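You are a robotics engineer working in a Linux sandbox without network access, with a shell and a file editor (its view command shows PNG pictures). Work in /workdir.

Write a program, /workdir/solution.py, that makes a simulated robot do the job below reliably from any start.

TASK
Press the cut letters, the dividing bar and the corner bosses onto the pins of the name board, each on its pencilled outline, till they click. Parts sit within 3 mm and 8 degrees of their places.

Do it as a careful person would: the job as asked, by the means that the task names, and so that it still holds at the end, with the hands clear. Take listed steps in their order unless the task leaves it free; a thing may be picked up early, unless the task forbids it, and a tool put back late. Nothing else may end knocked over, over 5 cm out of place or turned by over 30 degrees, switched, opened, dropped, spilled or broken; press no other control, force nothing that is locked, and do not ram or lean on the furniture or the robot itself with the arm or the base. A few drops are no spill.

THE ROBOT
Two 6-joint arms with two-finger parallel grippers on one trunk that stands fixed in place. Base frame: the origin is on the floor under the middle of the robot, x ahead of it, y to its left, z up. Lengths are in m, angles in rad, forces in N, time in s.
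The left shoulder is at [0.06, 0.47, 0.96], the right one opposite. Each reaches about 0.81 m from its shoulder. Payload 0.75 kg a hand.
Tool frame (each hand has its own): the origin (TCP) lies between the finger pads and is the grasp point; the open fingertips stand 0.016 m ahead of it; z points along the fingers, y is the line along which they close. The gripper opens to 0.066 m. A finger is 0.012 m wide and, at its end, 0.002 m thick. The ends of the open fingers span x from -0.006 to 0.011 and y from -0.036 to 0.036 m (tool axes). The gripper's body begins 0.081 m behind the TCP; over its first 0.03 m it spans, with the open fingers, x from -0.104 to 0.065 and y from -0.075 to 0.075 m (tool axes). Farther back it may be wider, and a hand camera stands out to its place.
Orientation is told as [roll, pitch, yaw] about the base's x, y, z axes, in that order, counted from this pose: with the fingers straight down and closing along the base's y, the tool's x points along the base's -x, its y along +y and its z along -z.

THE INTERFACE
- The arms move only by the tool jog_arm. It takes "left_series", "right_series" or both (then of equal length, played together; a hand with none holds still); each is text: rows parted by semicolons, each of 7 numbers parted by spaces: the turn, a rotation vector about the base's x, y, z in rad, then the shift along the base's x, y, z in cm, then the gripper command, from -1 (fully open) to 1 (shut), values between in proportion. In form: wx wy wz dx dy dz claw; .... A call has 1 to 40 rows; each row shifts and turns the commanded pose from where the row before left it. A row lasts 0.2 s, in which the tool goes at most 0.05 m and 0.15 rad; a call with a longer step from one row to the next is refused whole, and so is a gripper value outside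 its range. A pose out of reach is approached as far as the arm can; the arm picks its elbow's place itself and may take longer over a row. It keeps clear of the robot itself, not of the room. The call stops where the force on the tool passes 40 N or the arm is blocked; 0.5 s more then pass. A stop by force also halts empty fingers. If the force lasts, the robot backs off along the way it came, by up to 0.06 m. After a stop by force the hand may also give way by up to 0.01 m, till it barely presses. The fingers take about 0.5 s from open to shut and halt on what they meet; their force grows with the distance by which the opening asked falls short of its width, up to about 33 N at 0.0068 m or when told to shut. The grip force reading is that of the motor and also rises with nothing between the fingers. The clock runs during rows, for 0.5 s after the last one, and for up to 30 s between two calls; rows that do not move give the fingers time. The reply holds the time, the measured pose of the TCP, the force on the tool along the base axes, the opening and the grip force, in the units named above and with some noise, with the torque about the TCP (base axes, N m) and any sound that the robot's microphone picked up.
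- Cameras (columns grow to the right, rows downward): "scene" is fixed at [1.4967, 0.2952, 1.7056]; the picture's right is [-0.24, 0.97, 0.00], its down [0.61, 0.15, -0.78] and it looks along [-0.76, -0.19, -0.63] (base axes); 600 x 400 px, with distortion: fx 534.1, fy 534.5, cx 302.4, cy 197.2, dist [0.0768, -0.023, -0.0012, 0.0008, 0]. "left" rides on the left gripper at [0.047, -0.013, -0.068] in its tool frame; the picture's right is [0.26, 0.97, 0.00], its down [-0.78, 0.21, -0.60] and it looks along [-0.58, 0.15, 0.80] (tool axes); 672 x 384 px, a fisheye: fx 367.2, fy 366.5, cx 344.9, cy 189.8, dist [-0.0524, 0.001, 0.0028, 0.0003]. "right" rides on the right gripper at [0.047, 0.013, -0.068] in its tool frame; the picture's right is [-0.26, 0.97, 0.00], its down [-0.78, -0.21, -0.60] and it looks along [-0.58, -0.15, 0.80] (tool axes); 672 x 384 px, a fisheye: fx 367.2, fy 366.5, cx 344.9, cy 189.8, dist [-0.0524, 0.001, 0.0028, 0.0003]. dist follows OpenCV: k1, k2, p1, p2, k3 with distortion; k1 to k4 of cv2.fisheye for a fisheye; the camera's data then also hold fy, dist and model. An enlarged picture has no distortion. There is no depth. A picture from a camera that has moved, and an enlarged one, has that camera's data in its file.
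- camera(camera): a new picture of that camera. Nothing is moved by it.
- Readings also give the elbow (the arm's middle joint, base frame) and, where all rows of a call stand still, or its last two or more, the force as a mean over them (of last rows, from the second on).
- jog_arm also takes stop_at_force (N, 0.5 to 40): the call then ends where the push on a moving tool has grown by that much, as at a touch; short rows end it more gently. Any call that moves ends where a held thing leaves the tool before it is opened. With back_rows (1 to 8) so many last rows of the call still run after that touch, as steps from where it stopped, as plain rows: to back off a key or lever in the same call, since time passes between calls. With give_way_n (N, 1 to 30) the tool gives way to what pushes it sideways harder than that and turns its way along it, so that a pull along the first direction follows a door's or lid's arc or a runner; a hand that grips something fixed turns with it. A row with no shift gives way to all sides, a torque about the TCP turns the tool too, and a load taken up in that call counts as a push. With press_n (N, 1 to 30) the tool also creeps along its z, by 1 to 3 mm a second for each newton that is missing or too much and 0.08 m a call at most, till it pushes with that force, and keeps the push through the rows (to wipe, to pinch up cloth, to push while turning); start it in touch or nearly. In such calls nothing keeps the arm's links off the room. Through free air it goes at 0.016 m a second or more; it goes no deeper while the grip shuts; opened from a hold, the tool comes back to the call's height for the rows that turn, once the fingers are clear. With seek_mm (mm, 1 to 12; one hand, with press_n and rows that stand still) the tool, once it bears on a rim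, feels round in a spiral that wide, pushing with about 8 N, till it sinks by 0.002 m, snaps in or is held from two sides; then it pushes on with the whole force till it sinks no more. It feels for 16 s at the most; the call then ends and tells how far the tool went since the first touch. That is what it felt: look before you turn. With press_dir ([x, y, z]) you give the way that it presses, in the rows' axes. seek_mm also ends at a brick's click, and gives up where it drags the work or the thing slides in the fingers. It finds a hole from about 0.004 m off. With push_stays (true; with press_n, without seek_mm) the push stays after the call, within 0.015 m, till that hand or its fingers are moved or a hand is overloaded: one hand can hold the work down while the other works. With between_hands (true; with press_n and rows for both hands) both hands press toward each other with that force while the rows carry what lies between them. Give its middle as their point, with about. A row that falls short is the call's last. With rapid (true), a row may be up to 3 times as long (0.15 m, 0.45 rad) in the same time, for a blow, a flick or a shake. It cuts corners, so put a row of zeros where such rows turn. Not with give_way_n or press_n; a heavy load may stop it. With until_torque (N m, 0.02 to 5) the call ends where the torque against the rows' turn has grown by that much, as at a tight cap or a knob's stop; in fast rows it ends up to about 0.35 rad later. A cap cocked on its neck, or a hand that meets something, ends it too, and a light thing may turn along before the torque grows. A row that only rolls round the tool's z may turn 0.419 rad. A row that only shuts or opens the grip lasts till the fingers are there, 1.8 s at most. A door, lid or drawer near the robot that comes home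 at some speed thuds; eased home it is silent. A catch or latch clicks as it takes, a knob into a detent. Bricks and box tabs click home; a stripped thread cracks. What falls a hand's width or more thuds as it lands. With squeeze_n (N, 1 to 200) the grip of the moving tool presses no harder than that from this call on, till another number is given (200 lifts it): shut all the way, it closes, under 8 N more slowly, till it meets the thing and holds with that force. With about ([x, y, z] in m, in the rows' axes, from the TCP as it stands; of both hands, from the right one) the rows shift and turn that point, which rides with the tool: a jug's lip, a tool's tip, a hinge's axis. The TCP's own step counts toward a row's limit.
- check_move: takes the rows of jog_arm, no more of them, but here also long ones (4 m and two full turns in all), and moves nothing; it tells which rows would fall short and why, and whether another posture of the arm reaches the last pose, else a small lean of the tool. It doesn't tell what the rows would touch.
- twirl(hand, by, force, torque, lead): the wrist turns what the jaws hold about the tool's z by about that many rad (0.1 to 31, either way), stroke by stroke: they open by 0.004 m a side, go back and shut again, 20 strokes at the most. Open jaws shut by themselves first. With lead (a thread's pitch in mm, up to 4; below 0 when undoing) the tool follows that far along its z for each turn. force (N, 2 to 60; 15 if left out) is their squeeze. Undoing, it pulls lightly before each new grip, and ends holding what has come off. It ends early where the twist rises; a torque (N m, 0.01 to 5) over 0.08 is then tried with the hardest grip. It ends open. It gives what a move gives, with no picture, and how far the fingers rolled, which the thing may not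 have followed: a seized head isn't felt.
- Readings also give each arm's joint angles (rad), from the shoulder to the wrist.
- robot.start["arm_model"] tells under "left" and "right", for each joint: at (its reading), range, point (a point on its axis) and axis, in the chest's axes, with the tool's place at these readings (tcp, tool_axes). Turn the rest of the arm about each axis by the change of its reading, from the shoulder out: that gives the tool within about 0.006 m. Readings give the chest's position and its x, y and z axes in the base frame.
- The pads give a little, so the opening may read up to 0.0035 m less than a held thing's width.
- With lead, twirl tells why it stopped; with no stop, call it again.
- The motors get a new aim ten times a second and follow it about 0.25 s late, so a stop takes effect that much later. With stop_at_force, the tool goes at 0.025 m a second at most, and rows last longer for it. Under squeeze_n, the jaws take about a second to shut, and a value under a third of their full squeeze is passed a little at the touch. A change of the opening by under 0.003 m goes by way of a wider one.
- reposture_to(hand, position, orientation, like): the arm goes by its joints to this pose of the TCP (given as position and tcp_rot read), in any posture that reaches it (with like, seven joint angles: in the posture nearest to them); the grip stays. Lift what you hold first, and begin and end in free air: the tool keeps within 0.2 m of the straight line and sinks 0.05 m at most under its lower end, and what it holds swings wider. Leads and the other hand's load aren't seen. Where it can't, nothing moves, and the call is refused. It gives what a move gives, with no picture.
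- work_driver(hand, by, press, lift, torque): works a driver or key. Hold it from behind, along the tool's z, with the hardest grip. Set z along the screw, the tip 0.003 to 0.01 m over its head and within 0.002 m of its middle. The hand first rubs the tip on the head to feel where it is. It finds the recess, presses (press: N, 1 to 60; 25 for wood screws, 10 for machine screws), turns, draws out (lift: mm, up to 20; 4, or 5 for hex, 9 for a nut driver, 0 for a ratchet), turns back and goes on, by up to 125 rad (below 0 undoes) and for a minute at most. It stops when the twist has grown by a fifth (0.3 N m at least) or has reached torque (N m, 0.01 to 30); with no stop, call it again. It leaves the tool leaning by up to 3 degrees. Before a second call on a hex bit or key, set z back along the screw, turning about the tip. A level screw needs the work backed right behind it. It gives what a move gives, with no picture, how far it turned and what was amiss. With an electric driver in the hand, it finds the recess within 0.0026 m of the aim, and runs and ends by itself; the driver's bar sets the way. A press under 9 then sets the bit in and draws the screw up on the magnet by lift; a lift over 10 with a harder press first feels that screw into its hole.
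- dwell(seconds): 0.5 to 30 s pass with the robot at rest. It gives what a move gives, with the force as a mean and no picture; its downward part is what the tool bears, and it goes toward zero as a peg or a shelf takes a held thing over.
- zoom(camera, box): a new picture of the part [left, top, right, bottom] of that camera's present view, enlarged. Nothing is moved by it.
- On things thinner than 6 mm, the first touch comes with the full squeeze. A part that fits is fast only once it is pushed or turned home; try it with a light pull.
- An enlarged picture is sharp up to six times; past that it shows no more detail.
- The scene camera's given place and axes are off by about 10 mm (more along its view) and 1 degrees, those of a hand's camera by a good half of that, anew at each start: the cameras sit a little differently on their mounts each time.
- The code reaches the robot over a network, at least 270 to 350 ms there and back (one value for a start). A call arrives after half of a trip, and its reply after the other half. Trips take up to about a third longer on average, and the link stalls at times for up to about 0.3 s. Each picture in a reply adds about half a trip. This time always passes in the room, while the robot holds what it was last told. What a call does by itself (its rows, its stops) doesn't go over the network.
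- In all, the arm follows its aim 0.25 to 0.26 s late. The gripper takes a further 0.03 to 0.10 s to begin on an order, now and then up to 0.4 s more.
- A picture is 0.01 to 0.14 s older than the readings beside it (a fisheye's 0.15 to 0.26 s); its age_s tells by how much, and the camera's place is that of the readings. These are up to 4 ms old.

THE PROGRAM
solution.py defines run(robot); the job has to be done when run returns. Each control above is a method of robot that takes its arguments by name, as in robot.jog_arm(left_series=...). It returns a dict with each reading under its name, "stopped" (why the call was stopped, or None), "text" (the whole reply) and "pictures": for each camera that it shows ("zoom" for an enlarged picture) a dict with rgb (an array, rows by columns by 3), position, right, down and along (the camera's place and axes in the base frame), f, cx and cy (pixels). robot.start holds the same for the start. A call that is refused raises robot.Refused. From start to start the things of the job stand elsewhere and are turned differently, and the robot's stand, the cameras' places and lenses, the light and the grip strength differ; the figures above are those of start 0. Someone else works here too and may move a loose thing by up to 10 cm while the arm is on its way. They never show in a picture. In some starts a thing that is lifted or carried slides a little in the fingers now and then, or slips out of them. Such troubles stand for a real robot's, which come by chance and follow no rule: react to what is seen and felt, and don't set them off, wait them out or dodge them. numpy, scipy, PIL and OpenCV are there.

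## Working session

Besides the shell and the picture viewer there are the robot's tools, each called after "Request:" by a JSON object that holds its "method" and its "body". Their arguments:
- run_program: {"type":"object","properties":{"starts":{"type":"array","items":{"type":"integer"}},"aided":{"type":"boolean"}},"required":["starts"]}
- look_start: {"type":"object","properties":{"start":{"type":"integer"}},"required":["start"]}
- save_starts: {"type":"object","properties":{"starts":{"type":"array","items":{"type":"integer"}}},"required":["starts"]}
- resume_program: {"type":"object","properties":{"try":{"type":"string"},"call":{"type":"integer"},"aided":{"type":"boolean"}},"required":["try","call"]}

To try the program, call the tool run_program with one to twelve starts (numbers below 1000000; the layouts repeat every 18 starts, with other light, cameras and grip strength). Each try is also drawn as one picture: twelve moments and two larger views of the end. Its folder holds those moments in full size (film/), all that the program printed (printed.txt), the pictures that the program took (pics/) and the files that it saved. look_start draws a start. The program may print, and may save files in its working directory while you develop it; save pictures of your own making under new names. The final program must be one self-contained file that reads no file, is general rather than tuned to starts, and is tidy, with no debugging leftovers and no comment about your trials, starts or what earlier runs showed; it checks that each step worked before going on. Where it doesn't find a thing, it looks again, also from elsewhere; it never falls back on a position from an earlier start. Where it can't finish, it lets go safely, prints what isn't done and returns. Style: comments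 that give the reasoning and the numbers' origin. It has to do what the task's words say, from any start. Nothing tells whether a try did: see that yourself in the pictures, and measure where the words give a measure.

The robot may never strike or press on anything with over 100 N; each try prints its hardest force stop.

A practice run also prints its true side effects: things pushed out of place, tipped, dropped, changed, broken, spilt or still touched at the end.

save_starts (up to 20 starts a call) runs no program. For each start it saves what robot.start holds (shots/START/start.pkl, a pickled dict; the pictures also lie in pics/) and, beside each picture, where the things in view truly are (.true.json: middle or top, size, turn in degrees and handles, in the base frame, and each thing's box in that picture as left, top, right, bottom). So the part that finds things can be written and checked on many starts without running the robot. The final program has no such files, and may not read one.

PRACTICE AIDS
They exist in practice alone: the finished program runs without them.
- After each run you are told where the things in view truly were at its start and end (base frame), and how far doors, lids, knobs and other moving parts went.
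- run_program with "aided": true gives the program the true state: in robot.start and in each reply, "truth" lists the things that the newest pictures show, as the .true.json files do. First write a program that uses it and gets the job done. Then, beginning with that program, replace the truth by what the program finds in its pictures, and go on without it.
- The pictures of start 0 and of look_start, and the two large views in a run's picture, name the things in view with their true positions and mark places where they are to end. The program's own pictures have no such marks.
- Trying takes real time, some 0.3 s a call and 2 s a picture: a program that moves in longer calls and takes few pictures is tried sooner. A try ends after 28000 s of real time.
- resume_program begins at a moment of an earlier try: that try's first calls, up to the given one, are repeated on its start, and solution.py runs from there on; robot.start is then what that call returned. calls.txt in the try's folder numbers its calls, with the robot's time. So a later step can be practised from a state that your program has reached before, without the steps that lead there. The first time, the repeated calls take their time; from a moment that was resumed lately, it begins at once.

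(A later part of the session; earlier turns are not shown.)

```bash
cd /workdir; cat dev/x_base.py dev/x4.py dev/build.py dev/out.sh dev/show.py dev/vz.py
```

```text
import pickle,time
np.set_printoptions(suppress=True,linewidth=220,precision=2)
LOG=[]
def c6(c): return np.r_[c[:3]/DEG,c[3:]/MM]
class X:
    def __init__(s,robot):
        s.robot=robot;s.arms={n:Arm(robot,n) for n in SENSE};s.sv=Survey();s.seated=[];s.n=0
        s.tr=robot.start['truth'];b=s.tr[0]
        s.sv.state[30:34]=(*b['centre'][:2],.752,b['yaw']*DEG);s.sv.cov[30:34,30:34]=np.diag([.002,.002,.001,.01])**2
    def park(s,a):
        a.travel(np.array([-.3,-.55,2.0,0,1.6,a.joints[5]*0]),.9)
    def pic(s,a,half=.62,mid=(0,-.05),tag=''):
        r=enlarge(s.robot,a.name,mid,half);s.lasttruth=r.get('truth',[]);d=r['pictures']['zoom'];p=Picture(d);a.refine(p.told@inverse(a.mount))
        back=inverse(s.sv.mount(a))
        for side in(-1,1):p.cover(carry(back,finger_corners(a.opening-1*MM,side,65*MM)))
        LOG.append(dict(tag=tag,arm=a.name,pic=d,joints=a.joints,opening=a.opening,state=s.sv.state.copy(),cov=s.sv.cov.copy(),mount=a.mount,told=a.told,fits=[]))
        return p
    def fingers(s,a,p):
        view=lambda x:inverse(s.sv.mount(a,x));g,P=s.sv.expect(view,spread(.1*DEG,.15*MM))
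        blind=p.blind;p.blind=blind*0
        m=lambda pose:finger_edges(a.opening,inverse(pose)[:3,3])
        if P[3,3]>(1.5*MM)**2:f=max((search(p,m,g,P,.009,.003,start=g@level(0,0,z*MM)) for z in(-6,0,6)),key=lambda f:f.found)
        else:f=fit(p,m,g,P)
        print(' fingers %.2f'%f.share,c6(change_between(g,f.pose)));p.blind=blind*0
        if f.share>.5:s.sv.learn(view,P,f)
        for side in(-1,1):p.cover(carry(inverse(s.sv.mount(a)),finger_corners(a.opening-1*MM,side,65*MM)))
        LOG[-1]['fits'].append((m(f.pose),f.pose))
    def board(s,a,p,radius=0,loose=()):
        view=lambda x:inverse(s.sv.hand_camera(a,x))@s.sv.board(x);g,P=s.sv.expect(view,spread(.12*DEG,.4*MM))
        m=lambda pose:board_edges(inverse(pose)[:3,3],s.seated,[(sh,inverse(pose)@T) for sh,T in loose])
        f=search(p,m,g,P,radius) if radius else fit(p,m,g,P,(3,2,1,.5,.25))
        print(' board %.2f %d'%(f.share,f.found),c6(change_between(inverse(g),inverse(f.pose))))
        if f.share>.4:s.sv.learn(view,P,f)
        LOG[-1]['fits'].append((m(f.pose),f.pose))
        return f
    def calibrate(s,a):
        B=s.sv.board();sg=-SENSE[a.name];sh=SHOULDER[a.name]
        for k,(phi,lean,op) in enumerate([(.6,30,26),(-.7,38,46),(1.6,15,14)]):
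            v=B[:2,3]-sh[:2];r=np.linalg.norm(v);hd=np.arctan2(v[1],v[0])
            for rr in np.arange(r-.02,.3,-.01):
                T=frame(leaning(hd+sg*phi,lean*DEG),(*(sh[:2]+v/r*rr),B[2,3]+.07));q=s.sv.joints_for(a,T)
                if q[2]>.6:break
            a.claw=1-2*op/66;a.travel(q,B[2,3]+.05)
            p=s.pic(a,.7,tag='cal');s.fingers(a,p);s.board(a,p,.02 if k==0 else .01)
        print(s.sv.state[:30]*1e3)
    def options(s,a,sh,P,H):
        pin=find_pinches(sh);best=None
        for lean in np.arange(15,42,3)*DEG:
            G=grip_pose(pin,lean)
            q1=backward(a.name,P@G);q2=backward(a.name,H@G)
            ok=np.all([(q[:,2]>.6)&(abs(q[:,5])<2.9)&(q[:,4]>.35)&(q[:,4]<2)&(abs(q[:,3])<2) for q in(q1,q2)],0)
            c=np.where(ok,pin[:,4]+abs(lean/DEG-30)/10+(q1[:,5]*q2[:,5]<0)*2,99);i=c.argmin()
            if best is None or c[i]<best[0]:best=(c[i],pin[i],lean,G[i])
        return best
    def goto(s,a,T,tries=4):
        a.settle(s.sv.joints_for(a,T),tries);e=change_between(T,s.sv.tool(a))
        print('  at',T[:3,:3]@e[:3]/DEG,T[:3,:3]@e[3:]/MM,'t',a.reply['time'],'slack',a.slack*1e3,'sag',a.sag*1e3)
    def see(s,a,p,sh,pose,prior,radius):
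        C=s.sv.hand_camera(a);g=inverse(C)@pose
        f=search(p,sh.model,g,prior,radius) if radius else fit(p,sh.model,g,prior)
        print(' part %s %.2f'%(sh.name,f.share),c6(change_between(g,f.pose)));LOG[-1]['fits'].append((sh.model(f.pose),f.pose))
        return f
    def pick(s,a,sh,P,pin,G):
        a.claw=-1;T=shifted(P@G,.035*UP);a.travel(s.sv.joints_for(a,T),.79)
        p=s.pic(a,1.2 if sh.name=='bar' else .62,tag='pick');f=s.see(a,p,sh,P,spread([.7*DEG,.7*DEG,3*DEG] if sh.name!='boss' else .1*DEG,[.005,.005,.001]),.01)
        if f.share<.4:return None
        P=s.sv.hand_camera(a)@f.pose;a.claw=1-2*(pin[3]+.014)/.066
        s.goto(a,shifted(P@G,.014*UP),2);s.goto(a,P@G)
        before=s.sv.tool(a);a.open_to(0);print('  grip',a.opening,pin[3],a.reply[a.name+'_finger_force'],a.reply['time'])
        held=inverse(s.sv.tool(a))@P
        a.glide(s.sv.joints_for(a,shifted(P@G,.045*UP)));print('  lifted',a.opening)
        return held
    def measure(s,a,sh,held,home,first=False):
        p=s.pic(a,1.2 if sh.name=='bar' else .62,tag='place')
        f=s.see(a,p,sh,s.sv.tool(a)@held,spread(2*DEG if sh.name!='boss' else .2*DEG,[.002,.002,.002 if sh.name!='boss' else .0005]),0)
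        held=s.sv.mount(a)@f.pose;b=s.board(a,p,loose=[(sh,f.pose)])
        rel=inverse(b.pose@home)@f.pose;print(' REL',c6(change_between(np.eye(4),rel)))
        return held,s.sv.hand_camera(a)@b.pose@home,rel
    def truth(s,a,i):
        for t in s.lasttruth:
            if np.linalg.norm(np.array(t['centre'][:2])-s.sv.tool(a)[:2,3])<.04 or 'board' in t['name']:print('   T',t['name'],t['centre'],t['yaw'],t['tilt'],t['foot_top_z'])
    def say(s,a):
        print('   extra',{k:v for k,v in a.reply.items() if not k.startswith(('left_','right_','chest','left j','right j')) and k not in('text','truth','pictures','time','stopped')})
def run(robot):
    t0=time.time()
    try:main(robot)
    finally:
        pickle.dump(LOG,open('D.pkl','wb'));print('real',time.time()-t0)
def rowz(a,rows,**kw):
    a.read(a.robot.jog_arm(**{a.name+'_series':'; '.join('0 0 0 0 0 %f %f'%(d,a.claw) for d in rows)},**kw))
def main(robot):
    s=X(robot);a=s.arms['left'];s.park(s.arms['right']);s.calibrate(a)
    done=0
    for i in (8,6,2,12,7,13):
        sh,home=PLACES[i-1];t=s.tr[i];P=level(*t['centre'][:2],.74,t['yaw']*DEG)
        if i>9:home=PLACES[9+(i==13)*2][1]
        c,pin,lean,G=s.options(a,sh,P,s.sv.board()@home);print('PART',i,sh.name,c,pin*1e3,lean/DEG)
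        if c>50:continue
        held=s.pick(a,sh,P,pin,G)
        if held is None:continue
        H=s.sv.board()@home;a.swing(s.sv.joints_for(a,shifted(H,.035*UP)@inverse(held)))
        s.goto(a,shifted(H,.018*UP)@inverse(held),1)
        held,H,rel=s.measure(a,sh,held,home);s.goto(a,shifted(H,.013*UP)@inverse(held),3)
        held,H,rel=s.measure(a,sh,held,home)
        rowz(a,[0,0],press_n=20,press_dir=[0,0,-1],seek_mm=4);print(' SEEK t',a.reply['time'],a.reply['stopped'],a.force,c6(change_between(H,s.sv.tool(a)@held)));s.say(a)
        if done==0:print(a.reply['text'])
        s.measure(a,sh,held,home);s.truth(a,i)
        a.claw=1-2*(pin[3]+.005)/.066;rowz(a,[0,0]);rowz(a,[1]*6);s.say(a);print(' up',c6(change_between(H,s.sv.tool(a)@held)))
        a.take_up_again();print(' sync',a.reply['time'],c6(change_between(a.command,a.told)),a.opening);a.play([a.aim]);print(' sync',c6(change_between(a.command,a.told)))
        p=s.pic(a,tag='after');f=s.see(a,p,sh,H,spread(3*DEG if i<10 else .1*DEG,.005),.005);s.sv.loosen_board(.003,.02);b=s.board(a,p,.01,loose=[(sh,f.pose)]);print(' FINAL',c6(change_between(b.pose@home,f.pose)));s.truth(a,i)
        s.seated.append((sh,home));done+=1
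        if done==3:break
import glob,sys,os
os.chdir(os.path.dirname(os.path.abspath(__file__)))
open('../src/20_shapes.py','w').write(open('../src/20_shapes.py.in').read().replace('@LETTERS@',open('letters.txt').read()))
s=''.join(open(f).read() for f in sorted(glob.glob('../src/*.py')))
open('sol.py','w').write(s)
if len(sys.argv)>1:
    open('../solution.py','w').write((s+''.join(open(f).read() for f in sys.argv[1:] if f!='final')).rstrip()+'\n')
#!/bin/bash
for d in /workdir/runs/$(printf %03d $1)_start${2:-*}; do echo "== $d"; cut -c1-${W:-220} $d/printed.txt | grep -v -E "${3:-^zzzz}"; done
import sys,pickle,glob
from sol import *;from vz import *
d=glob.glob('../runs/%03d_*'%int(sys.argv[1]))[0];L=pickle.load(open(d+'/D.pkl','rb'))
sel=eval(sys.argv[2]) if len(sys.argv)>2 else range(len(L));n=int(sys.argv[3]) if len(sys.argv)>3 else 5
ims=[];lab=[]
for i in sel:
    if i>=len(L):break
    l=L[i];p=Picture(l['pic'])
    E=[moved(e,T) for e,T in l['fits']]
    ims.append(overlay(p,np.vstack(E) if E else np.zeros((0,7)),np.eye(4)));lab.append('%d %s'%(i,l['tag']))
grid(ims,'../v/a.png',n,min(672,1900//n),labels=lab)
import cv2,numpy as np
def grid(ims,fn,n=4,s=450,rgb=True,labels=None):
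    out=[]
    for i,a in enumerate(ims):
        if a.ndim==2:a=np.dstack([a]*3)
        c=np.zeros((s,s,3),np.uint8);k=s/max(a.shape[:2]);a=cv2.resize(a,(int(a.shape[1]*k),int(a.shape[0]*k)),interpolation=cv2.INTER_AREA if k<1 else cv2.INTER_CUBIC);c[:a.shape[0],:a.shape[1]]=a[...,::-1] if rgb else a
        cv2.putText(c,str(labels[i] if labels else i),(4,16),0,.5,(255,255,0),1);out.append(c)
    while len(out)%n:out.append(np.zeros((s,s,3),np.uint8))
    cv2.imwrite(fn,np.vstack([np.hstack(out[i:i+n]) for i in range(0,len(out),n)]))
def overlay(pic,edges,pose,crop=None,k=1):
    from sol import carry
    im=np.clip(pic.rgb,0,255).astype(np.uint8);uv=pic.project(carry(pose,edges[:,:3]))
    if crop is not None:
        lo=np.maximum(uv.min(0)-crop,0).astype(int);hi=(uv.max(0)+crop).astype(int);im=im[lo[1]:hi[1],lo[0]:hi[0]];uv=uv-lo
        if im.size==0:return np.zeros((9,9,3),np.uint8)
        k=500/max(im.shape[:2])
    im=cv2.resize(im,None,fx=k,fy=k,interpolation=cv2.INTER_CUBIC);uv=(uv+.5)*k-.5
    col=[(0,0,255),(0,200,0),(0,255,0),(255,255,0),(0,255,255),(255,0,255),(0,255,255)]
    for (u,v),kd in zip(uv,edges[:,6]):
        if abs(u)<5e3 and abs(v)<5e3:cv2.circle(im,(int(u*16),int(v*16)),16,col[int(kd)],-1,cv2.LINE_AA,4)
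    return im
```

```bash
cd /workdir; dev/out.sh 12 '*' | head -150; ls runs/012_start3 runs/012_start3/film; cat runs/012_start3/calls.txt | cut -c1-200 | head -40
```

```text
== /workdir/runs/012_start10
 fingers 0.99 [0.33 0.16 0.39 3.01 3.28 8.43]
 board 0.94 1406 [ 2.63 -2.66 -1.77  4.76 -6.32 -4.43]
 fingers 0.97 [ 0.22 -0.    0.18 -0.53  0.22  1.46]
 board 0.96 1503 [-2.46  1.52  0.1   3.87 -4.36  3.52]
 fingers 0.97 [-0.05 -0.07 -0.15  0.   -0.18 -0.01]
 board 0.94 1349 [ 0.19 -0.3  -0.07 -0.79 -1.33 -0.09]
[  15.4    10.96   -8.27 -103.92   63.21  100.21    0.      0.      0.      0.      0.      0.    -10.06    7.46   -3.64   -4.74    5.94   -6.78    0.      0.      0.      0.      0.      0.      0.      0.      0.
    0.      0.      0.  ]
PART 8 o 3.552713678804544e-16 [   0.      0.   4712.39   37.1     0.  ] 29.999999999999996
 part o 0.79 [  0.19   0.57   0.58 -12.85   8.31  -3.87]
  at [0.05 0.16 0.26] [-0.93 -0.26  0.63] t 50.8 slack [ 2. 20.  5.  3.  4.  3.] sag [  6.46  -3.86  11.43 -14.9   -8.35  30.4 ]
  at [ 0.13 -0.26 -0.3 ] [ 0.57  0.64 -0.73] t 53.8 slack [ 2. 20.  5.  3.  4.  3.] sag [  6.46  -5.29  14.06 -18.46 -11.05  28.88]
  grip 0.0358 0.0371 32.8 55.0
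  lifted 0.0358
  at [ 0.03  0.54 -0.3 ] [-1.69  1.56 -2.39] t 62.9 slack [ 2. 20.  5.  3.  4.  3.] sag [  0.27 -15.99  67.92 -10.49 -30.23  -6.8 ]
 part o 0.64 [-1.04  1.23 -1.21  0.44 -0.51 -0.3 ]
 board 0.94 458 [ 0.46  0.22 -0.06 -0.21 -2.55 -1.6 ]
 REL [-2.    1.32 -1.38  0.24 -6.15 16.79]
  at [0.21 0.01 0.16] [ 0.24  0.74 -0.33] t 66.2 slack [ 2. 20.  5.  3.  4.  3.] sag [  1.43  -5.42  52.45 -10.49 -29.5   -3.04]
 part o 0.67 [-0.28 -0.11 -0.34  0.13 -0.23  0.1 ]
 board 0.93 476 [ 0.29  0.11 -0.09 -0.75 -1.05 -0.43]
 REL [-0.29  0.04 -0.29  0.13 -0.06 12.6 ]
 SEEK t 83.7 stopped in row 2 (left hand): it sank and bears again, or is held from two sides; the commanded pose is now the measured one [11.  -8.3  4.6] [ 0.42 -2.93 -4.    3.18  9.73  1.28]
   extra {'the left tool went since the first touch': [0.0035, 0.0023, -0.0057], 'stopped in row 2 (left hand)': 'it sank and bears again, or is held from two sides; the commanded pose is now the measured one'}
time: 83.7
left_position: [0.4064, 0.0496, 0.7781]
left_tcp_rot: [-0.267, 0.457, -0.248]
left_force: [11.0, -8.3, 4.6]
left_mean force: [-2.37, 2.21, 9.79]
left_wrist_torque: [0.19, 0.11, -0.1]
left_grip_width: 0.0357
left_finger_force: 32.7
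left_joint angles: [0.723, 1.159, 0.0, 0.661, 0.445, 1.607, 0.489]
left_elbow: [0.2848, 0.275, 1.0259]
right_position: [0.2596, -0.5306, 1.0922]
right_tcp_rot: [0.019, -0.101, -0.3]
right_force: [0.3, -0.5, -0.2]
right_mean force: [0.22, 0.0, 0.01]
right_wrist_torque: [-0.01, 0.03, -0.01]
right_grip_width: 0.0658
right_finger_force: 0.1
right_joint angles: [-0.314, -0.557, 0.0, 1.977, 0.019, 1.621, -0.014]
right_elbow: [-0.0462, -0.4381, 1.2472]
left joints allow a turn about the tool's z of: [3.491, -2.443]
the left tool went since the first touch: [0.0035, 0.0023, -0.0057]
chest position: [-0.0003, -0.0, 0.96]
chest axes: [[1.0, 0.0, 0.0001], [0.0, 1.0, 0.0], [-0.0001, 0.0, 1.0]]
stopped in row 2 (left hand): it sank and bears again, or is held from two sides; the commanded pose is now the measured one
 part o 0.54 [-5.72  2.89  9.15 -0.82 -0.85 -0.66]
 board 0.88 451 [ 0.09  0.24 -0.9  -1.37  4.34  0.23]
 REL [-5.27  0.15  5.78  2.47 13.93  1.24]
   T name board [0.447, 0.171, 0.75] -94.0 0 [0.74, 0.761]
   T cut letter [0.396, 0.062, 0.762] -96.0 17 [0.75, 0.774]
   extra {}
 up [-0.8  -1.48 -3.36 -0.25  8.2  42.95]
 sync 88.6 [-0.06  0.03 -0.11 -1.72  1.15  3.44] 0.042
 sync [-0.35  0.57 -0.31 -0.75  2.1   4.55]
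 part o 0.53 [ 2.95  8.27 -7.89  0.54  9.98  3.87]
 board 0.94 865 [ 0.16  0.2  -0.72 -0.95  2.59 -0.26]
 FINAL [ 2.98  8.37 -7.03  1.23 14.53  4.38]
   T name board [0.447, 0.171, 0.75] -94.0 0 [0.74, 0.761]
   T cut letter [0.395, 0.062, 0.762] -95.0 16 [0.75, 0.775]
PART 6 la 0.42664573447631365 [  -6.14    0.06 2967.06   34.75  426.65] 29.999999999999996
 part la 0.75 [  1.84   1.36   0.86   3.7  -14.83  -1.84]
  at [-0.26 -0.11 -0.06] [-0.38  0.71 -0.31] t 102.5 slack [ 2. 20.  5.  3.  4.  3.] sag [ 0.96 24.68  9.04  3.42 -5.76 -0.77]
  at [-0.21  0.12  0.46] [-0.99 -0.88 -1.08] t 108.1 slack [ 2. 20.  5.  3.  4.  3.] sag [-1.09 27.9   5.8   1.45 -8.1   3.96]
  grip 0.0342 0.03475076684941922 32.6 109.3
  lifted 0.0342
  at [ 0.03 -0.08  0.  ] [ 0.36 -0.93 -0.27] t 116.3 slack [ 2. 20.  5.  3.  4.  3.] sag [-0.51 25.99  0.3   3.53  3.64 -1.53]
 part la 0.60 [ 1.52  0.96 -6.18 -2.06 -0.05  0.77]
 board 0.96 734 [ 0.16 -0.15  0.11  1.92 -1.06 -0.12]
 REL [ 1.46  1.14 -6.35 -2.7   2.03 18.61]
  at [-0.01 -0.25  0.36] [ 0.71 -0.31  2.1 ] t 121.3 slack [ 2. 20.  5.  3.  4.  3.] sag [ 1.34 24.25  5.6   2.78 -0.61 -1.16]
 part la 0.59 [-0.22 -0.04 -0.12 -0.06 -0.06  0.02]
 board 0.94 644 [ 0.13 -0.12 -0.05  0.45 -0.24  0.44]
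 REL [ 0.02 -0.13  0.19  0.84  0.51 14.57]
 SEEK t 135.3 stopped in row 2 (left hand): it sank and bears again, or is held from two sides; the commanded pose is now the measured one [ 3.7 -5.7  4.7] [ 1.39 -0.43 -0.13  7.13 -6.64 -1.01]
   extra {'the left tool went since the first touch': [-0.0129, 0.0, -0.0091], 'stopped in row 2 (left hand)': 'it sank and bears again, or is held from two sides; the commanded pose is now the measured one'}
 part la 0.63 [-1.    0.44 -0.32 -0.07 -0.14  0.47]
 board 0.91 496 [ 0.06  0.1  -0.03  3.49  1.53  1.04]
 REL [ 0.6  -0.02 -0.53  8.59 -2.99 -0.29]
   T name board [0.444, 0.172, 0.75] -94.0 0 [0.74, 0.761]
   T cut letter [0.388, 0.209, 0.758] -95.0 0 [0.752, 0.764]
   extra {}
 up [ 0.89  0.72  0.55  3.48 -9.01 46.73]
 sync 140.1 [ 0.26  0.13  0.2  -1.54 -0.85  3.76] 0.0397
 sync [ 0.19 -0.13  0.23 -0.63 -1.41  1.47]
 part la 0.76 [ 0.13  0.07 -0.14  7.03 -6.65 -1.  ]
 board 0.94 1133 [ 0.09 -0.07 -0.03  2.55  1.64  0.08]
 FINAL [ 0.16  0.05 -0.26  8.53 -3.2  -0.48]
   T name board [0.444, 0.172, 0.75] -94.0 0 [0.74, 0.761]
   T cut letter [0.388, 0.209, 0.758] -94.0 0 [0.752, 0.764]
PART 2 na 1.683954728433759 [ -15.06   -3.94  261.8    38.08 1383.95] 27.0
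 part na 0.80 [-0.3  -0.73  1.56 12.98 -9.9  -4.64]
  at [-0.07 -0.22  0.06] [ 1.06 -0.14 -1.19] t 150.9 slack [ 2. 20.  5.  3.  4.  3.] sag [ 0.91 32.13  1.84 -1.76 -2.82 -2.86]
  at [ 0.   -0.21  0.11] [ 0.93 -0.64  0.05] t 155.1 slack [ 2. 20.  5.  3.  4.  3.] sag [-0.39 33.47  0.09 -1.76 -6.47 -2.86]
  grip 0.0366 0.03808384760552619 33.4 156.8
  lifted 0.0366
  at [0.05 0.5  0.04] [-1.93  1.05 -2.49] t 164.6 slack [ 2. 20.  5.  3.  4.  3.] sag [ -2.8   27.77   7.14   4.67   0.18 -10.58]
 part na 0.59 [ 0.64 -0.15 -1.42 -0.31  1.78  2.6 ]
 board 0.94 702 [-0.1  -0.17 -0.21 -0.89 -1.72 -1.4 ]
 REL [ 0.25  0.06 -1.26 -0.23  1.86 19.  ]
  at [ 0.21  0.02 -0.01] [-0.54  0.67 -1.16] t 169.4 slack [ 2. 20.  5.  3.  4.  3.] sag [  0.68  28.17   9.28   1.19  -3.19 -10.58]
 part na 0.61 [ 0.25 -0.03  0.    0.01  0.14  0.05]
 board 0.92 647 [-0.1  -0.2  -0.18 -0.36 -0.69 -0.98]
 REL [ 0.27  0.19 -0.06 -0.04 -0.32 11.84]
 SEEK t 173.3 stopped in row 2 (left hand): it sank and bears again, or is held from two sides; the commanded pose is now the measured one [0.  0.3 3.3] [-0.35 -1.68 -0.4   2.2   3.4  -0.36]
   extra {'the left tool went since the first touch': [0.003, -0.0018, -0.0016], 'heard': 'snap', 'stopped in row 2 (left hand)': 'it sank and bears again, or is held from two sides; the commanded pose is now the measure
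 part na 0.68 [ 0.16  1.27 -0.2  -0.33 -0.07  0.4 ]
 board 0.91 502 [-0.09 -0.1  -0.59  1.34  2.93 -0.14]
 REL [-0.27 -0.36 -0.2   0.03 -0.01 -0.16]
   T name board [0.447, 0.17, 0.75] -95.0 0 [0.74, 0.761]
   T cut letter [0.495, 0.184, 0.758] -95.0 0 [0.752, 0.764]
   extra {}
 up [-1.85  0.54  0.42 -4.58  0.53 41.43]
 sync 178.3 [-0.34 -0.29 -0.09 -3.59  1.27  4.48] 0.0434
 sync [-0.39 -0.37 -0.1  -2.01  1.42  2.01]
 part na 0.67 [-0.34 -0.76 -0.57  1.36  2.74 -1.36]
 board 0.92 995 [ 0.02 -0.07 -0.29  1.44  1.64 -0.32]
 FINAL [-0.35 -0.87 -0.23  0.22 -0.11 -0.73]
   T name board [0.446, 0.17, 0.75] -95.0 0 [0.74, 0.761]
real 137.4539430141449
== /workdir/runs/012_start3
 fingers 0.96 [ 0.5  -0.15  0.15  3.53 -2.81  5.87]
 board 0.94 1314 [ -2.57   0.79  -6.88 -19.67 -16.95  -2.14]
 fingers 0.98 [ 0.08 -0.22  0.05 -0.23  0.04  0.35]
 board 0.95 1551 [-0.03  1.21  0.94  4.6  -1.69  0.56]
 fingers 0.81 [-0.05 -0.05  0.02 -0.2   0.2   0.47]
 board 0.92 1268 [-0.28  0.03 -0.04  0.7  -2.62 -1.  ]
[-41.72  -5.17  -7.42 100.69  62.16 -19.54   0.     0.     0.     0.     0.     0.    -5.63  14.12   3.15   0.76   6.37  -2.83   0.     0.     0.     0.     0.     0.     0.     0.     0.     0.     0.     0.  ]
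PART 8 o 3.552713678804544e-16 [   0.      0.   4712.39   37.1     0.  ] 29.999999999999996
 part o 0.80 [ 0.11  0.97  0.56 -4.9   6.79  3.34]
  at [ 0.    0.25 -0.12] [-0.99 -0.72 -1.01] t 54.3 slack [ 2. 20.  5.  3.  4.  3.] sag [ 17.81  -9.19  10.1  -34.93 -10.73  50.76]
  at [-0.09  0.29  0.04] [-0.62  0.27 -1.67] t 60.2 slack [ 2. 20.  5.  3.  4.  3.] sag [ 14.87 -13.55  13.87 -26.57 -12.98  47.25]
  grip 0.0362 0.0371 33.2 61.9
  lifted 0.0362
  at [-0.49 -0.07 -0.31] [ 0.65  0.7  -2.81] t 71.6 slack [ 2. 20.  5.  3.  4.  3.] sag [  2.84   0.    31.14  -6.04 -24.59   1.27]
 part o 0.59 [ 0.59  0.7   0.24 -0.17  1.    0.11]
 board 0.93 469 [ 0.28 -0.27 -0.29  1.13 -0.54 -0.47]
 REL [ 0.58 -0.21  0.28 -0.16  0.35 16.91]
  at [ 0.27 -0.   -0.32] [0.83 0.69 1.64] t 76.6 slack [ 2. 20.  5.  3.  4.  3.] sag [  2.84   6.26  25.27  -6.04 -12.67   1.2 ]
 part o 0.60 [-1.02 -0.47 -0.11  0.01 -0.25 -0.1 ]
 board 0.92 446 [ 0.18 -0.17 -0.29  0.77 -0.19 -0.29]
 REL [-0.9  -0.38 -0.39 -0.03  0.32 14.26]
 SEEK t 93.2 stopped in row 2 (left hand): it sank and bears again, or is held from two sides; the commanded pose is now the measured one [0.4 0.9 4.2] [ 0.19 -3.32 -0.47  5.75 12.48  2.06]
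   extra {'the left tool went since the first touch': [0.0072, -0.002, -0.0069], 'stopped in row 2 (left hand)': 'it sank and bears again, or is held from two sides; the commanded pose is now the measured one'}
time: 93.2
left_position: [0.3774, 0.0671, 0.7579]
left_tcp_rot: [0.0, 0.41, -0.103]
runs/012_start3:
D.pkl
calls.txt
film
film.png
pics
printed.txt
solution.py

runs/012_start3/film:
00_0s.png
01_14s.png
02_37s.png
03_54s.png
04_70s.png
05_93s.png
06_99s.png
07_113s.png
08_127s.png
09_143s.png
10_160s.png
11_178s.png
1 5.7 s jog_arm
2 13.8 s jog_arm
3 14.1 s zoom
4 24.6 s jog_arm
5 27.1 s jog_arm
6 27.4 s zoom
7 37.1 s jog_arm
8 38.3 s jog_arm
9 38.7 s zoom
10 48.2 s jog_arm
11 50.5 s jog_arm
12 50.9 s zoom
13 52.9 s jog_arm
14 54.3 s jog_arm
15 55.8 s jog_arm
16 57.3 s jog_arm
17 58.8 s jog_arm
18 60.2 s jog_arm
19 61.9 s jog_arm
20 64.0 s jog_arm
21 70.0 s jog_arm
22 71.6 s jog_arm
23 71.9 s zoom
24 73.7 s jog_arm
25 75.1 s jog_arm
26 76.6 s jog_arm
27 77.0 s zoom
28 93.2 s jog_arm
29 93.5 s zoom
30 95.5 s jog_arm
31 97.6 s jog_arm
32 98.7 s reposture_to
33 99.7 s jog_arm
34 100.0 s zoom
35 105.7 s jog_arm
36 106.1 s zoom
37 108.3 s jog_arm
38 109.8 s jog_arm
39 111.3 s jog_arm
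40 112.8 s jog_arm
```

View /workdir/start0/pics/000_scene.png

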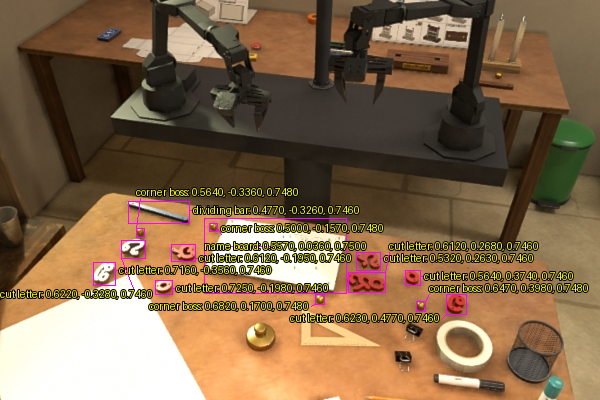

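```bash
cd /workdir/dev; python3 show.py 12 "[4,5,6,7,9,10,11,12]" 4; dev=1; ./out.sh 12 3 | sed -n 40,120p
```

```text
right_grip_width: 0.0661
right_finger_force: 0.0
right_joint angles: [-0.318, -0.552, 0.0, 1.963, 0.03, 1.63, -0.019]
right_elbow: [-0.0471, -0.4358, 1.2474]
left joints allow a turn about the tool's z of: [3.665, -2.269]
the left tool went since the first touch: [0.0072, -0.002, -0.0069]
chest position: [-0.0, -0.0, 0.9602]
chest axes: [[1.0, 0.0, 0.0001], [0.0, 1.0, 0.0], [-0.0001, 0.0, 1.0]]
stopped in row 2 (left hand): it sank and bears again, or is held from two sides; the commanded pose is now the measured one
 part o 0.52 [-4.7   4.05  6.41 -0.7  -0.59 -1.06]
 board 0.84 402 [ 0.13 -0.02 -0.51 -0.38  2.15  0.08]
 REL [-4.73  0.78  6.08  5.57 13.84  1.1 ]
   T name board [0.422, 0.184, 0.75] -94.0 0 [0.74, 0.761]
   T cut letter [0.372, 0.072, 0.763] -91.0 18 [0.751, 0.774]
   extra {}
 up [-1.21 -2.44 -1.26  1.8   8.95 45.7 ]
 sync 98.7 [-0.33  0.52 -0.14 -0.7   1.58  4.78] 0.0421
 sync [-0.37  0.43 -0.25 -0.3   1.66  3.64]
 part o 0.55 [-2.03  0.9   8.48  4.13 11.34  0.47]
 board 0.92 805 [ 0.05 -0.05 -0.49  0.15  1.89 -0.15]
 FINAL [-1.94  0.92  8.86  4.6  14.09  0.66]
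   T name board [0.422, 0.184, 0.75] -94.0 0 [0.74, 0.761]
   T cut letter [0.371, 0.073, 0.763] -90.0 17 [0.75, 0.775]
PART 6 la 0.004678512154239372 [   0.2     0.39 4886.92   50.47    4.68] 29.999999999999996
 part la 0.82 [ 0.1  -0.11  0.89 -5.28 -2.8   3.22]
  at [-0.02 -0.02  0.27] [ 0.36 -0.07 -0.47] t 109.8 slack [ 2. 20.  5.  3.  4.  3.] sag [ 0.06 20.09  1.25 -5.88 -0.38  2.18]
  at [ 0.35 -0.53 -0.31] [1.67 0.97 1.25] t 115.6 slack [ 2. 20.  5.  3.  4.  3.] sag [-1.31 13.64  2.82  0.49 -1.46 -2.44]
  grip 0.0493 0.05047241826688778 32.9 117.5
  lifted 0.0493
  at [ 0.46  0.27 -0.01] [-0.67  0.27 -0.66] t 124.5 slack [ 2. 20.  5.  3.  4.  3.] sag [-1.16 23.54  5.76 -1.37  0.37  2.14]
 part la 0.55 [ 0.33  0.87 -0.37  1.56  1.29  0.56]
 board 0.95 716 [ 0.11 -0.01  0.31  0.03 -0.97  0.46]
 REL [-0.12  1.31 -0.63  1.67 -1.02 17.07]
  at [-0.07 -0.2  -0.26] [ 0.65  0.17 -0.35] t 126.7 slack [ 2. 20.  5.  3.  4.  3.] sag [-1.17 23.92  5.13 -3.23 -1.28 -1.19]
 part la 0.58 [-0.05 -0.41 -0.05  0.06 -0.04  0.04]
 board 0.94 670 [ 0.13  0.03  0.23 -0.1  -0.6   0.52]
 REL [ 0.07 -0.44 -0.26  0.06  0.11 12.34]
 SEEK t 130.1 stopped in row 2 (left hand): it sank and bears again, or is held from two sides; the commanded pose is now the measured one [-0.7 -1.5  1.3] [-0.16  0.13  0.41 -0.31  0.35 -0.45]
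   extra {'the left tool went since the first touch': [0.0003, -0.0002, -0.0015], 'heard': 'snap', 'stopped in row 2 (left hand)': 'it sank and bears again, or is held from two sides; the commanded pose is now the measur
 part la 0.73 [-0.35  0.02 -0.42  0.01 -0.09  0.74]
 board 0.95 454 [ 0.16  0.01  0.18 -0.1  -0.33  0.69]
 REL [-0.57  0.11  0.06  0.03 -0.05  0.13]
   T name board [0.422, 0.184, 0.75] -94.0 0 [0.74, 0.761]
   T cut letter [0.37, 0.229, 0.758] -94.0 0 [0.752, 0.764]
   extra {}
 up [-1.55  0.12 -0.38 -2.66 -5.05 48.9 ]
 sync 135.3 [-0.17  0.29  0.02 -0.96  0.23  4.44] 0.0553
 sync [-0.25  0.39 -0.09  0.46  0.6   1.72]
 part la 0.82 [-0.25 -0.28 -0.04  0.52 -0.49  0.02]
 board 0.95 1040 [ 0.03 -0.01  0.09  0.28  0.16  0.45]
 FINAL [-0.15 -0.29  0.02  0.06 -0.03  0.12]
   T name board [0.422, 0.184, 0.75] -94.0 0 [0.74, 0.761]
   T cut letter [0.37, 0.229, 0.758] -94.0 0 [0.752, 0.764]
PART 2 na 0.683414994381323 [  -0.24   -7.52 1658.06   51.59  683.41] 29.999999999999996
 part na 0.90 [ 0.08 -0.43  1.   -1.5   6.56  4.12]
  at [-0.04 -0.08  0.16] [ 0.11  0.52 -1.  ] t 144.5 slack [ 2. 20.  5.  3.  4.  3.] sag [ 0.98 28.24  4.97 -1.36 -0.08 -0.08]
  at [ 0.05 -0.25  0.28] [ 0.58  0.24 -0.05] t 147.4 slack [ 2. 20.  5.  3.  4.  3.] sag [-1.29 24.69 10.02 -1.36 -3.3  -0.08]
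  grip 0.051 0.05158616285856235 33.0 149.2
  lifted 0.051
  at [ 0.07 -0.14  0.21] [ 0.05  0.43 -0.75] t 160.3 slack [ 2. 20.  5.  3.  4.  3.] sag [  0.79  24.53   5.42 -10.08  -0.02  12.92]
 part na 0.58 [-0.   -0.33  0.09  0.34 -0.96 -0.35]
 board 0.81 657 [ 0.    0.37  0.24  2.34 -1.15 -0.53]
 REL [ 0.35 -0.57  0.15  1.87  2.24 17.75]
  at [ 0.16 -0.07 -0.6 ] [ 0.43 -0.66 -0.32] t 163.9 slack [ 2. 20.  5.  3.  4.  3.] sag [ 1.05 23.99  5.38 -1.46 -0.02  7.26]
 part na 0.59 [-0.05  0.13  0.03  0.08  0.12  0.01]
 board 0.81 592 [-0.04  0.32  0.08  0.86 -0.5  -0.33]
 REL [ 0.06  0.31 -0.55  0.5   1.35 12.71]
 SEEK t 170.6 stopped in row 2 (left hand): it sank and bears again, or is held from two sides; the commanded pose is now the measured one [-2.7  3.   4.9] [ 2.63  0.22 -0.68 -1.61 -0.58 -1.56]
   extra {'the left tool went since the first touch': [-0.0032, 0.0023, -0.0105], 'heard': 'snap', 'stopped in row 2 (left hand)': 'it sank and bears again, or is held from two sides; the commanded pose is now the measur
 part na 0.71 [-2.51 -0.65  1.12 -0.09 -1.25  1.41]
 board 0.82 335 [-0.12  0.31  0.41  2.48 -0.84  0.12]
 REL [ 0.22 -0.48  0.11 -0.04  0.03  0.04]
   T name board [0.421, 0.186, 0.75] -93.0 0 [0.74, 0.761]
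   T cut letter [0.469, 0.2, 0.758] -93.0 0 [0.752, 0.764]
   extra {}
 up [-0.12  0.53 -1.33 -1.42 -9.8  42.45]
 sync 175.9 [ 0.23 -0.63  0.11 -4.74 -1.    3.89] 0.0567
 sync [ 0.38 -0.41 -0.19 -2.08 -1.14  1.2 ]
 part na 0.70 [ 0.49 -0.42  0.4  -1.45 -1.38  0.17]
 board 0.82 1130 [-0.06  0.07  0.24  1.86 -1.23 -0.19]
 FINAL [ 0.45 -0.26  0.04  0.    0.13 -0.08]
```

View /workdir/v/a.png

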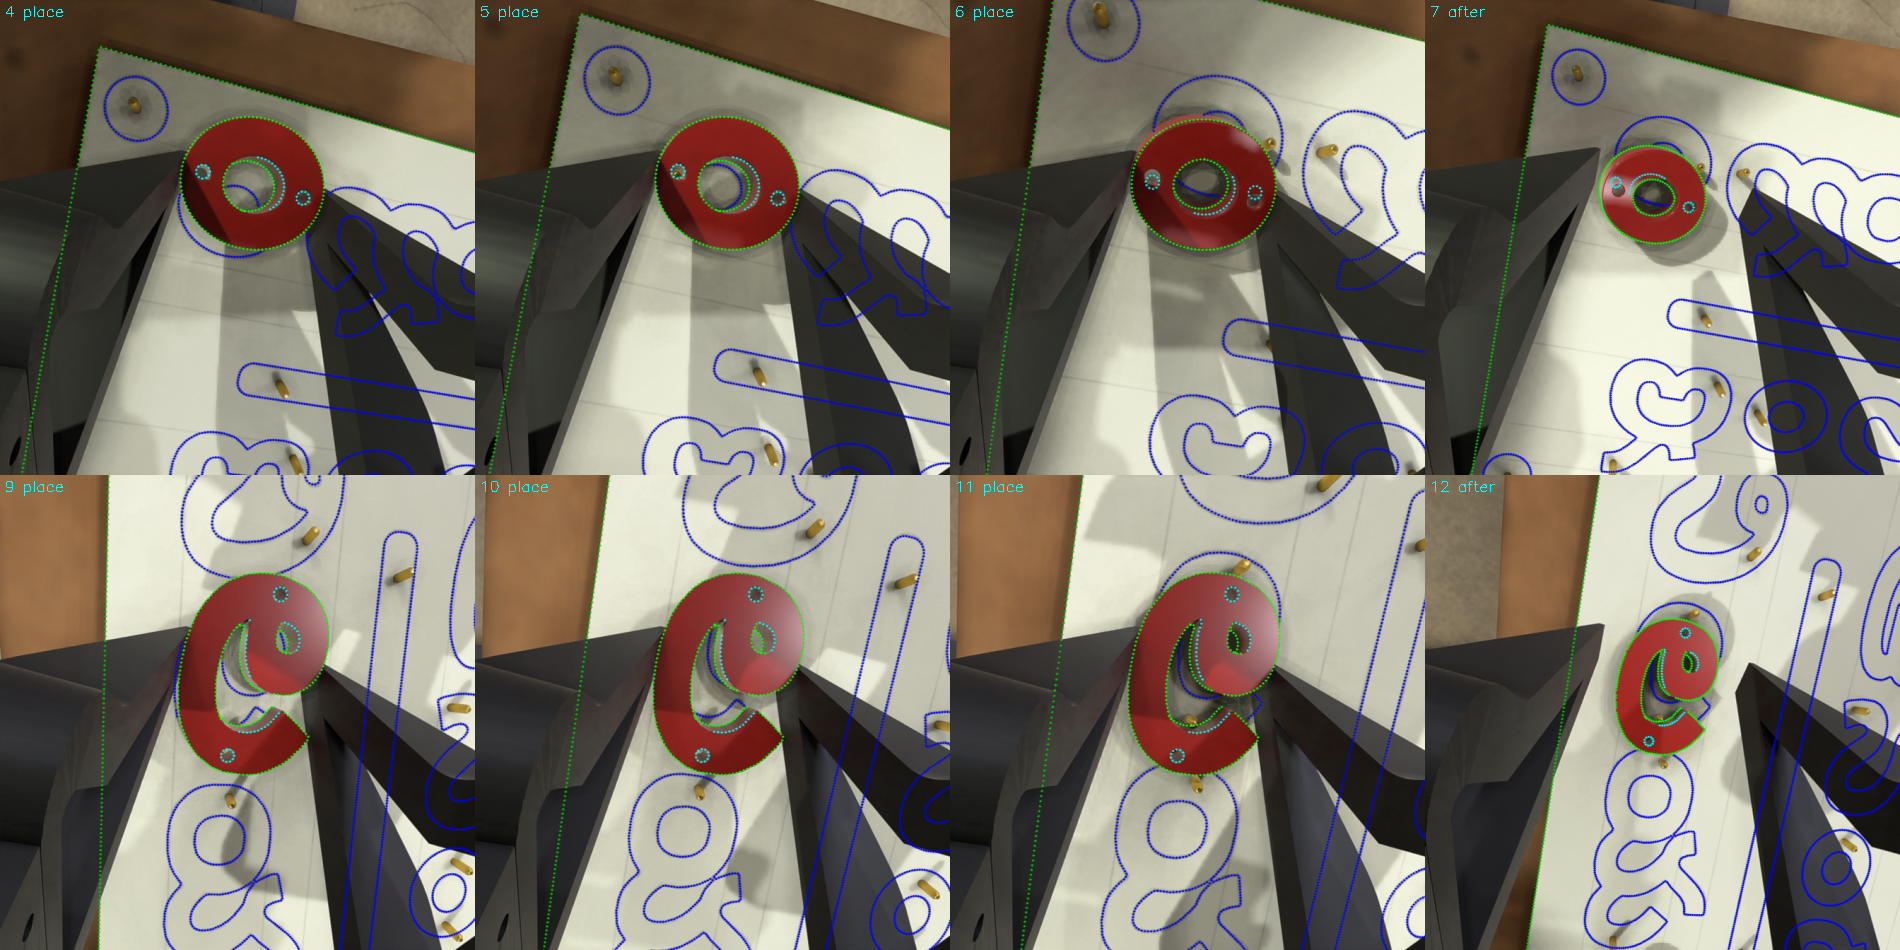

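```bash
cd /workdir/dev; cat x2.py x3.py p3.py; ./out.sh 11 17 | head -70
```

```text
def main(robot):
    s=X(robot);a=s.arms['left'];s.park(s.arms['right'])
    for k,(p,hd,lean) in enumerate([((.56,.1,.83),-.64+.45,32),((.42,.3,.83),-.44-1.2,25)]):
        q=backward('left',frame(leaning(hd,lean*DEG),p));print(q);a.travel(q,.8)
        aim=a.aim.copy()
        for j in range(6):
            st=[2,6,4,8,6,8][j]*1e-3
            for d in [1]*8+[-1]*12+[1]*8+[-1]*4:
                aim=aim.copy();aim[j]+=d*st;a.play([aim])
                LOG.append(dict(k=k,j=j,aim=aim,q=a.joints.copy(),F=a.force,M=a.reply['left_wrist_torque'],t=a.reply['time']))
def main(robot):
    s=X(robot);a=s.arms['left'];s.park(s.arms['right'])
    p,hd,lean=(.56,.1,.83),-.64+.45,32
    q=backward('left',frame(leaning(hd,lean*DEG),p));print(q);a.travel(q,.8)
    aim=a.aim.copy()
    def rec(tag):LOG.append(dict(tag=tag,aim=a.aim.copy(),q=a.joints.copy(),F=a.force,M=a.reply['left_wrist_torque'],t=a.reply['time']))
    def dw():a.read(robot.dwell(seconds=.5));rec('dw')
    for i in range(14):dw()
    for i in range(14):a.play([a.aim]);rec('still')
    e=np.eye(6)
    for i in range(10):a.play([a.aim+e[1]*.006*(-1)**i]);rec('step');dw();dw()
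    for i in range(20):a.play(np.linspace(a.aim,a.aim+e[1]*.006*(-1)**i,7)[1:]);rec('slow')
    for i in range(20):a.play([a.aim+e[1]*.001*(-1)**i]);rec('tiny')
    for i in range(20):a.play([a.aim+e[0]*.0002*(-1)**i]);rec('micro')
    for i in range(20):a.play([a.aim+e[1]*.02*(-1)**i]);rec('big')
    for i in range(14):dw()
from p1 import *;from sol import *
np.set_printoptions(suppress=True,linewidth=200,precision=2)
def jac(q):
    T=forward('left',q);R=T[:3,:3]
    return np.array([np.r_[R@c[:3],R@c[3:]] for c in(change_between(T,n)/1e-5 for n in forward('left',q+1e-5*np.eye(6)))])
def taus(S):return np.array([jac(l['q'])@np.r_[l['M'],l['F']] for l in S])
for r in('010_start17','010_start3'):
  L=pickle.load(open(f'../runs/{r}/D.pkl','rb'))
  for k in(0,1):
    S=[l for l in L if l['k']==k];T=taus(S);E=np.array([l['q']-l['aim'] for l in S])
    out=[]
    for j in range(6):
        c=np.polyfit(E[:,j],T[:,j],1);out.append((c[0],-c[1]/c[0]*1e3,np.std(T[:,j]-np.polyval(c,E[:,j]))))
    print(r,k,np.array(out).T)
rows=[]
for r in('011_start17',):
  S=pickle.load(open(f'../runs/{r}/D.pkl','rb'));T=taus(S);E=np.array([l['q']-l['aim'] for l in S]);t=np.arange(len(S))
  for j,k in enumerate([100,200,100,20,20,20]):rows.append(plot([(t,T[:,j]-T[:,j].mean()),(t,k*(E[:,j]-E[:,j].mean()))],1900,200,'j%d'%j))
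cv2.imwrite('../v/a.png',np.vstack(rows))
== /workdir/runs/011_start17
[ 0.72  0.8   1.21 -0.44  0.69 -2.33]
real 95.49652767181396
```

```bash
cd /workdir/dev; cat p1.py p2.py; python3 p2.py
```

```text
import pickle,numpy as np,cv2
def plot(series,w=320,h=230,title='',dots=True):
    im=np.full((h,w,3),255,np.uint8);X=np.concatenate([s[0] for s in series]);Y=np.concatenate([s[1] for s in series])
    x0,x1,y0,y1=X.min(),X.max()+1e-9,Y.min(),Y.max()+1e-9
    cols=[(200,0,0),(0,140,0),(0,0,220),(0,160,200),(180,0,180),(90,90,90)]
    f=lambda x,y:(int(10+(x-x0)/(x1-x0)*(w-20)),int(h-10-(y-y0)/(y1-y0)*(h-34)))
    if y0<0<y1:cv2.line(im,f(x0,0),f(x1,0),(200,200,200),1)
    for k,(x,y) in enumerate(series):
        P=[f(a,b) for a,b in zip(x,y)];cv2.polylines(im,[np.array(P)],False,cols[k%6],1,cv2.LINE_AA)
        if dots:
            for p in P:cv2.circle(im,p,2,cols[k%6],-1)
    cv2.putText(im,'%s x%.0f..%.0f y%.1f..%.1f'%(title,x0,x1,y0,y1),(3,13),0,.42,(0,0,0),1);cv2.rectangle(im,(0,0),(w-1,h-1),(0,0,0));return im
if __name__=='__main__':
  rows=[]
  for r in('010_start17','010_start3'):
    L=pickle.load(open(f'../runs/{r}/D.pkl','rb'))
    for k in(0,1):
        row=[]
        for j in range(6):
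            S=[l for l in L if l['k']==k and l['j']==j];A=np.array([l['aim'] for l in S])*1e3;Q=np.array([l['q'] for l in S])*1e3
            x=A[:,j]-A[-1,j];row.append(plot([(x,Q[:,j]-A[-1,j])],title='j%d'%j))
            print(r,k,j,'others range',np.ptp(Q,axis=0).round(1),'e',(Q-A)[[7,19,27],j].round(1))
        rows.append(np.hstack(row))
  cv2.imwrite('../v/a.png',np.vstack(rows))
from p1 import *
rows=[]
for r in('011_start17','011_start1'):
  S=pickle.load(open(f'../runs/{r}/D.pkl','rb'))
  A=np.array([l['aim'] for l in S])*1e3;Q=np.array([l['q'] for l in S])*1e3;t=np.arange(len(S))
  for j in range(6):rows.append(plot([(t,Q[:,j]-Q[0,j])],1900,125,'j%d'%j))
cv2.imwrite('../v/a.png',np.vstack(rows))
```

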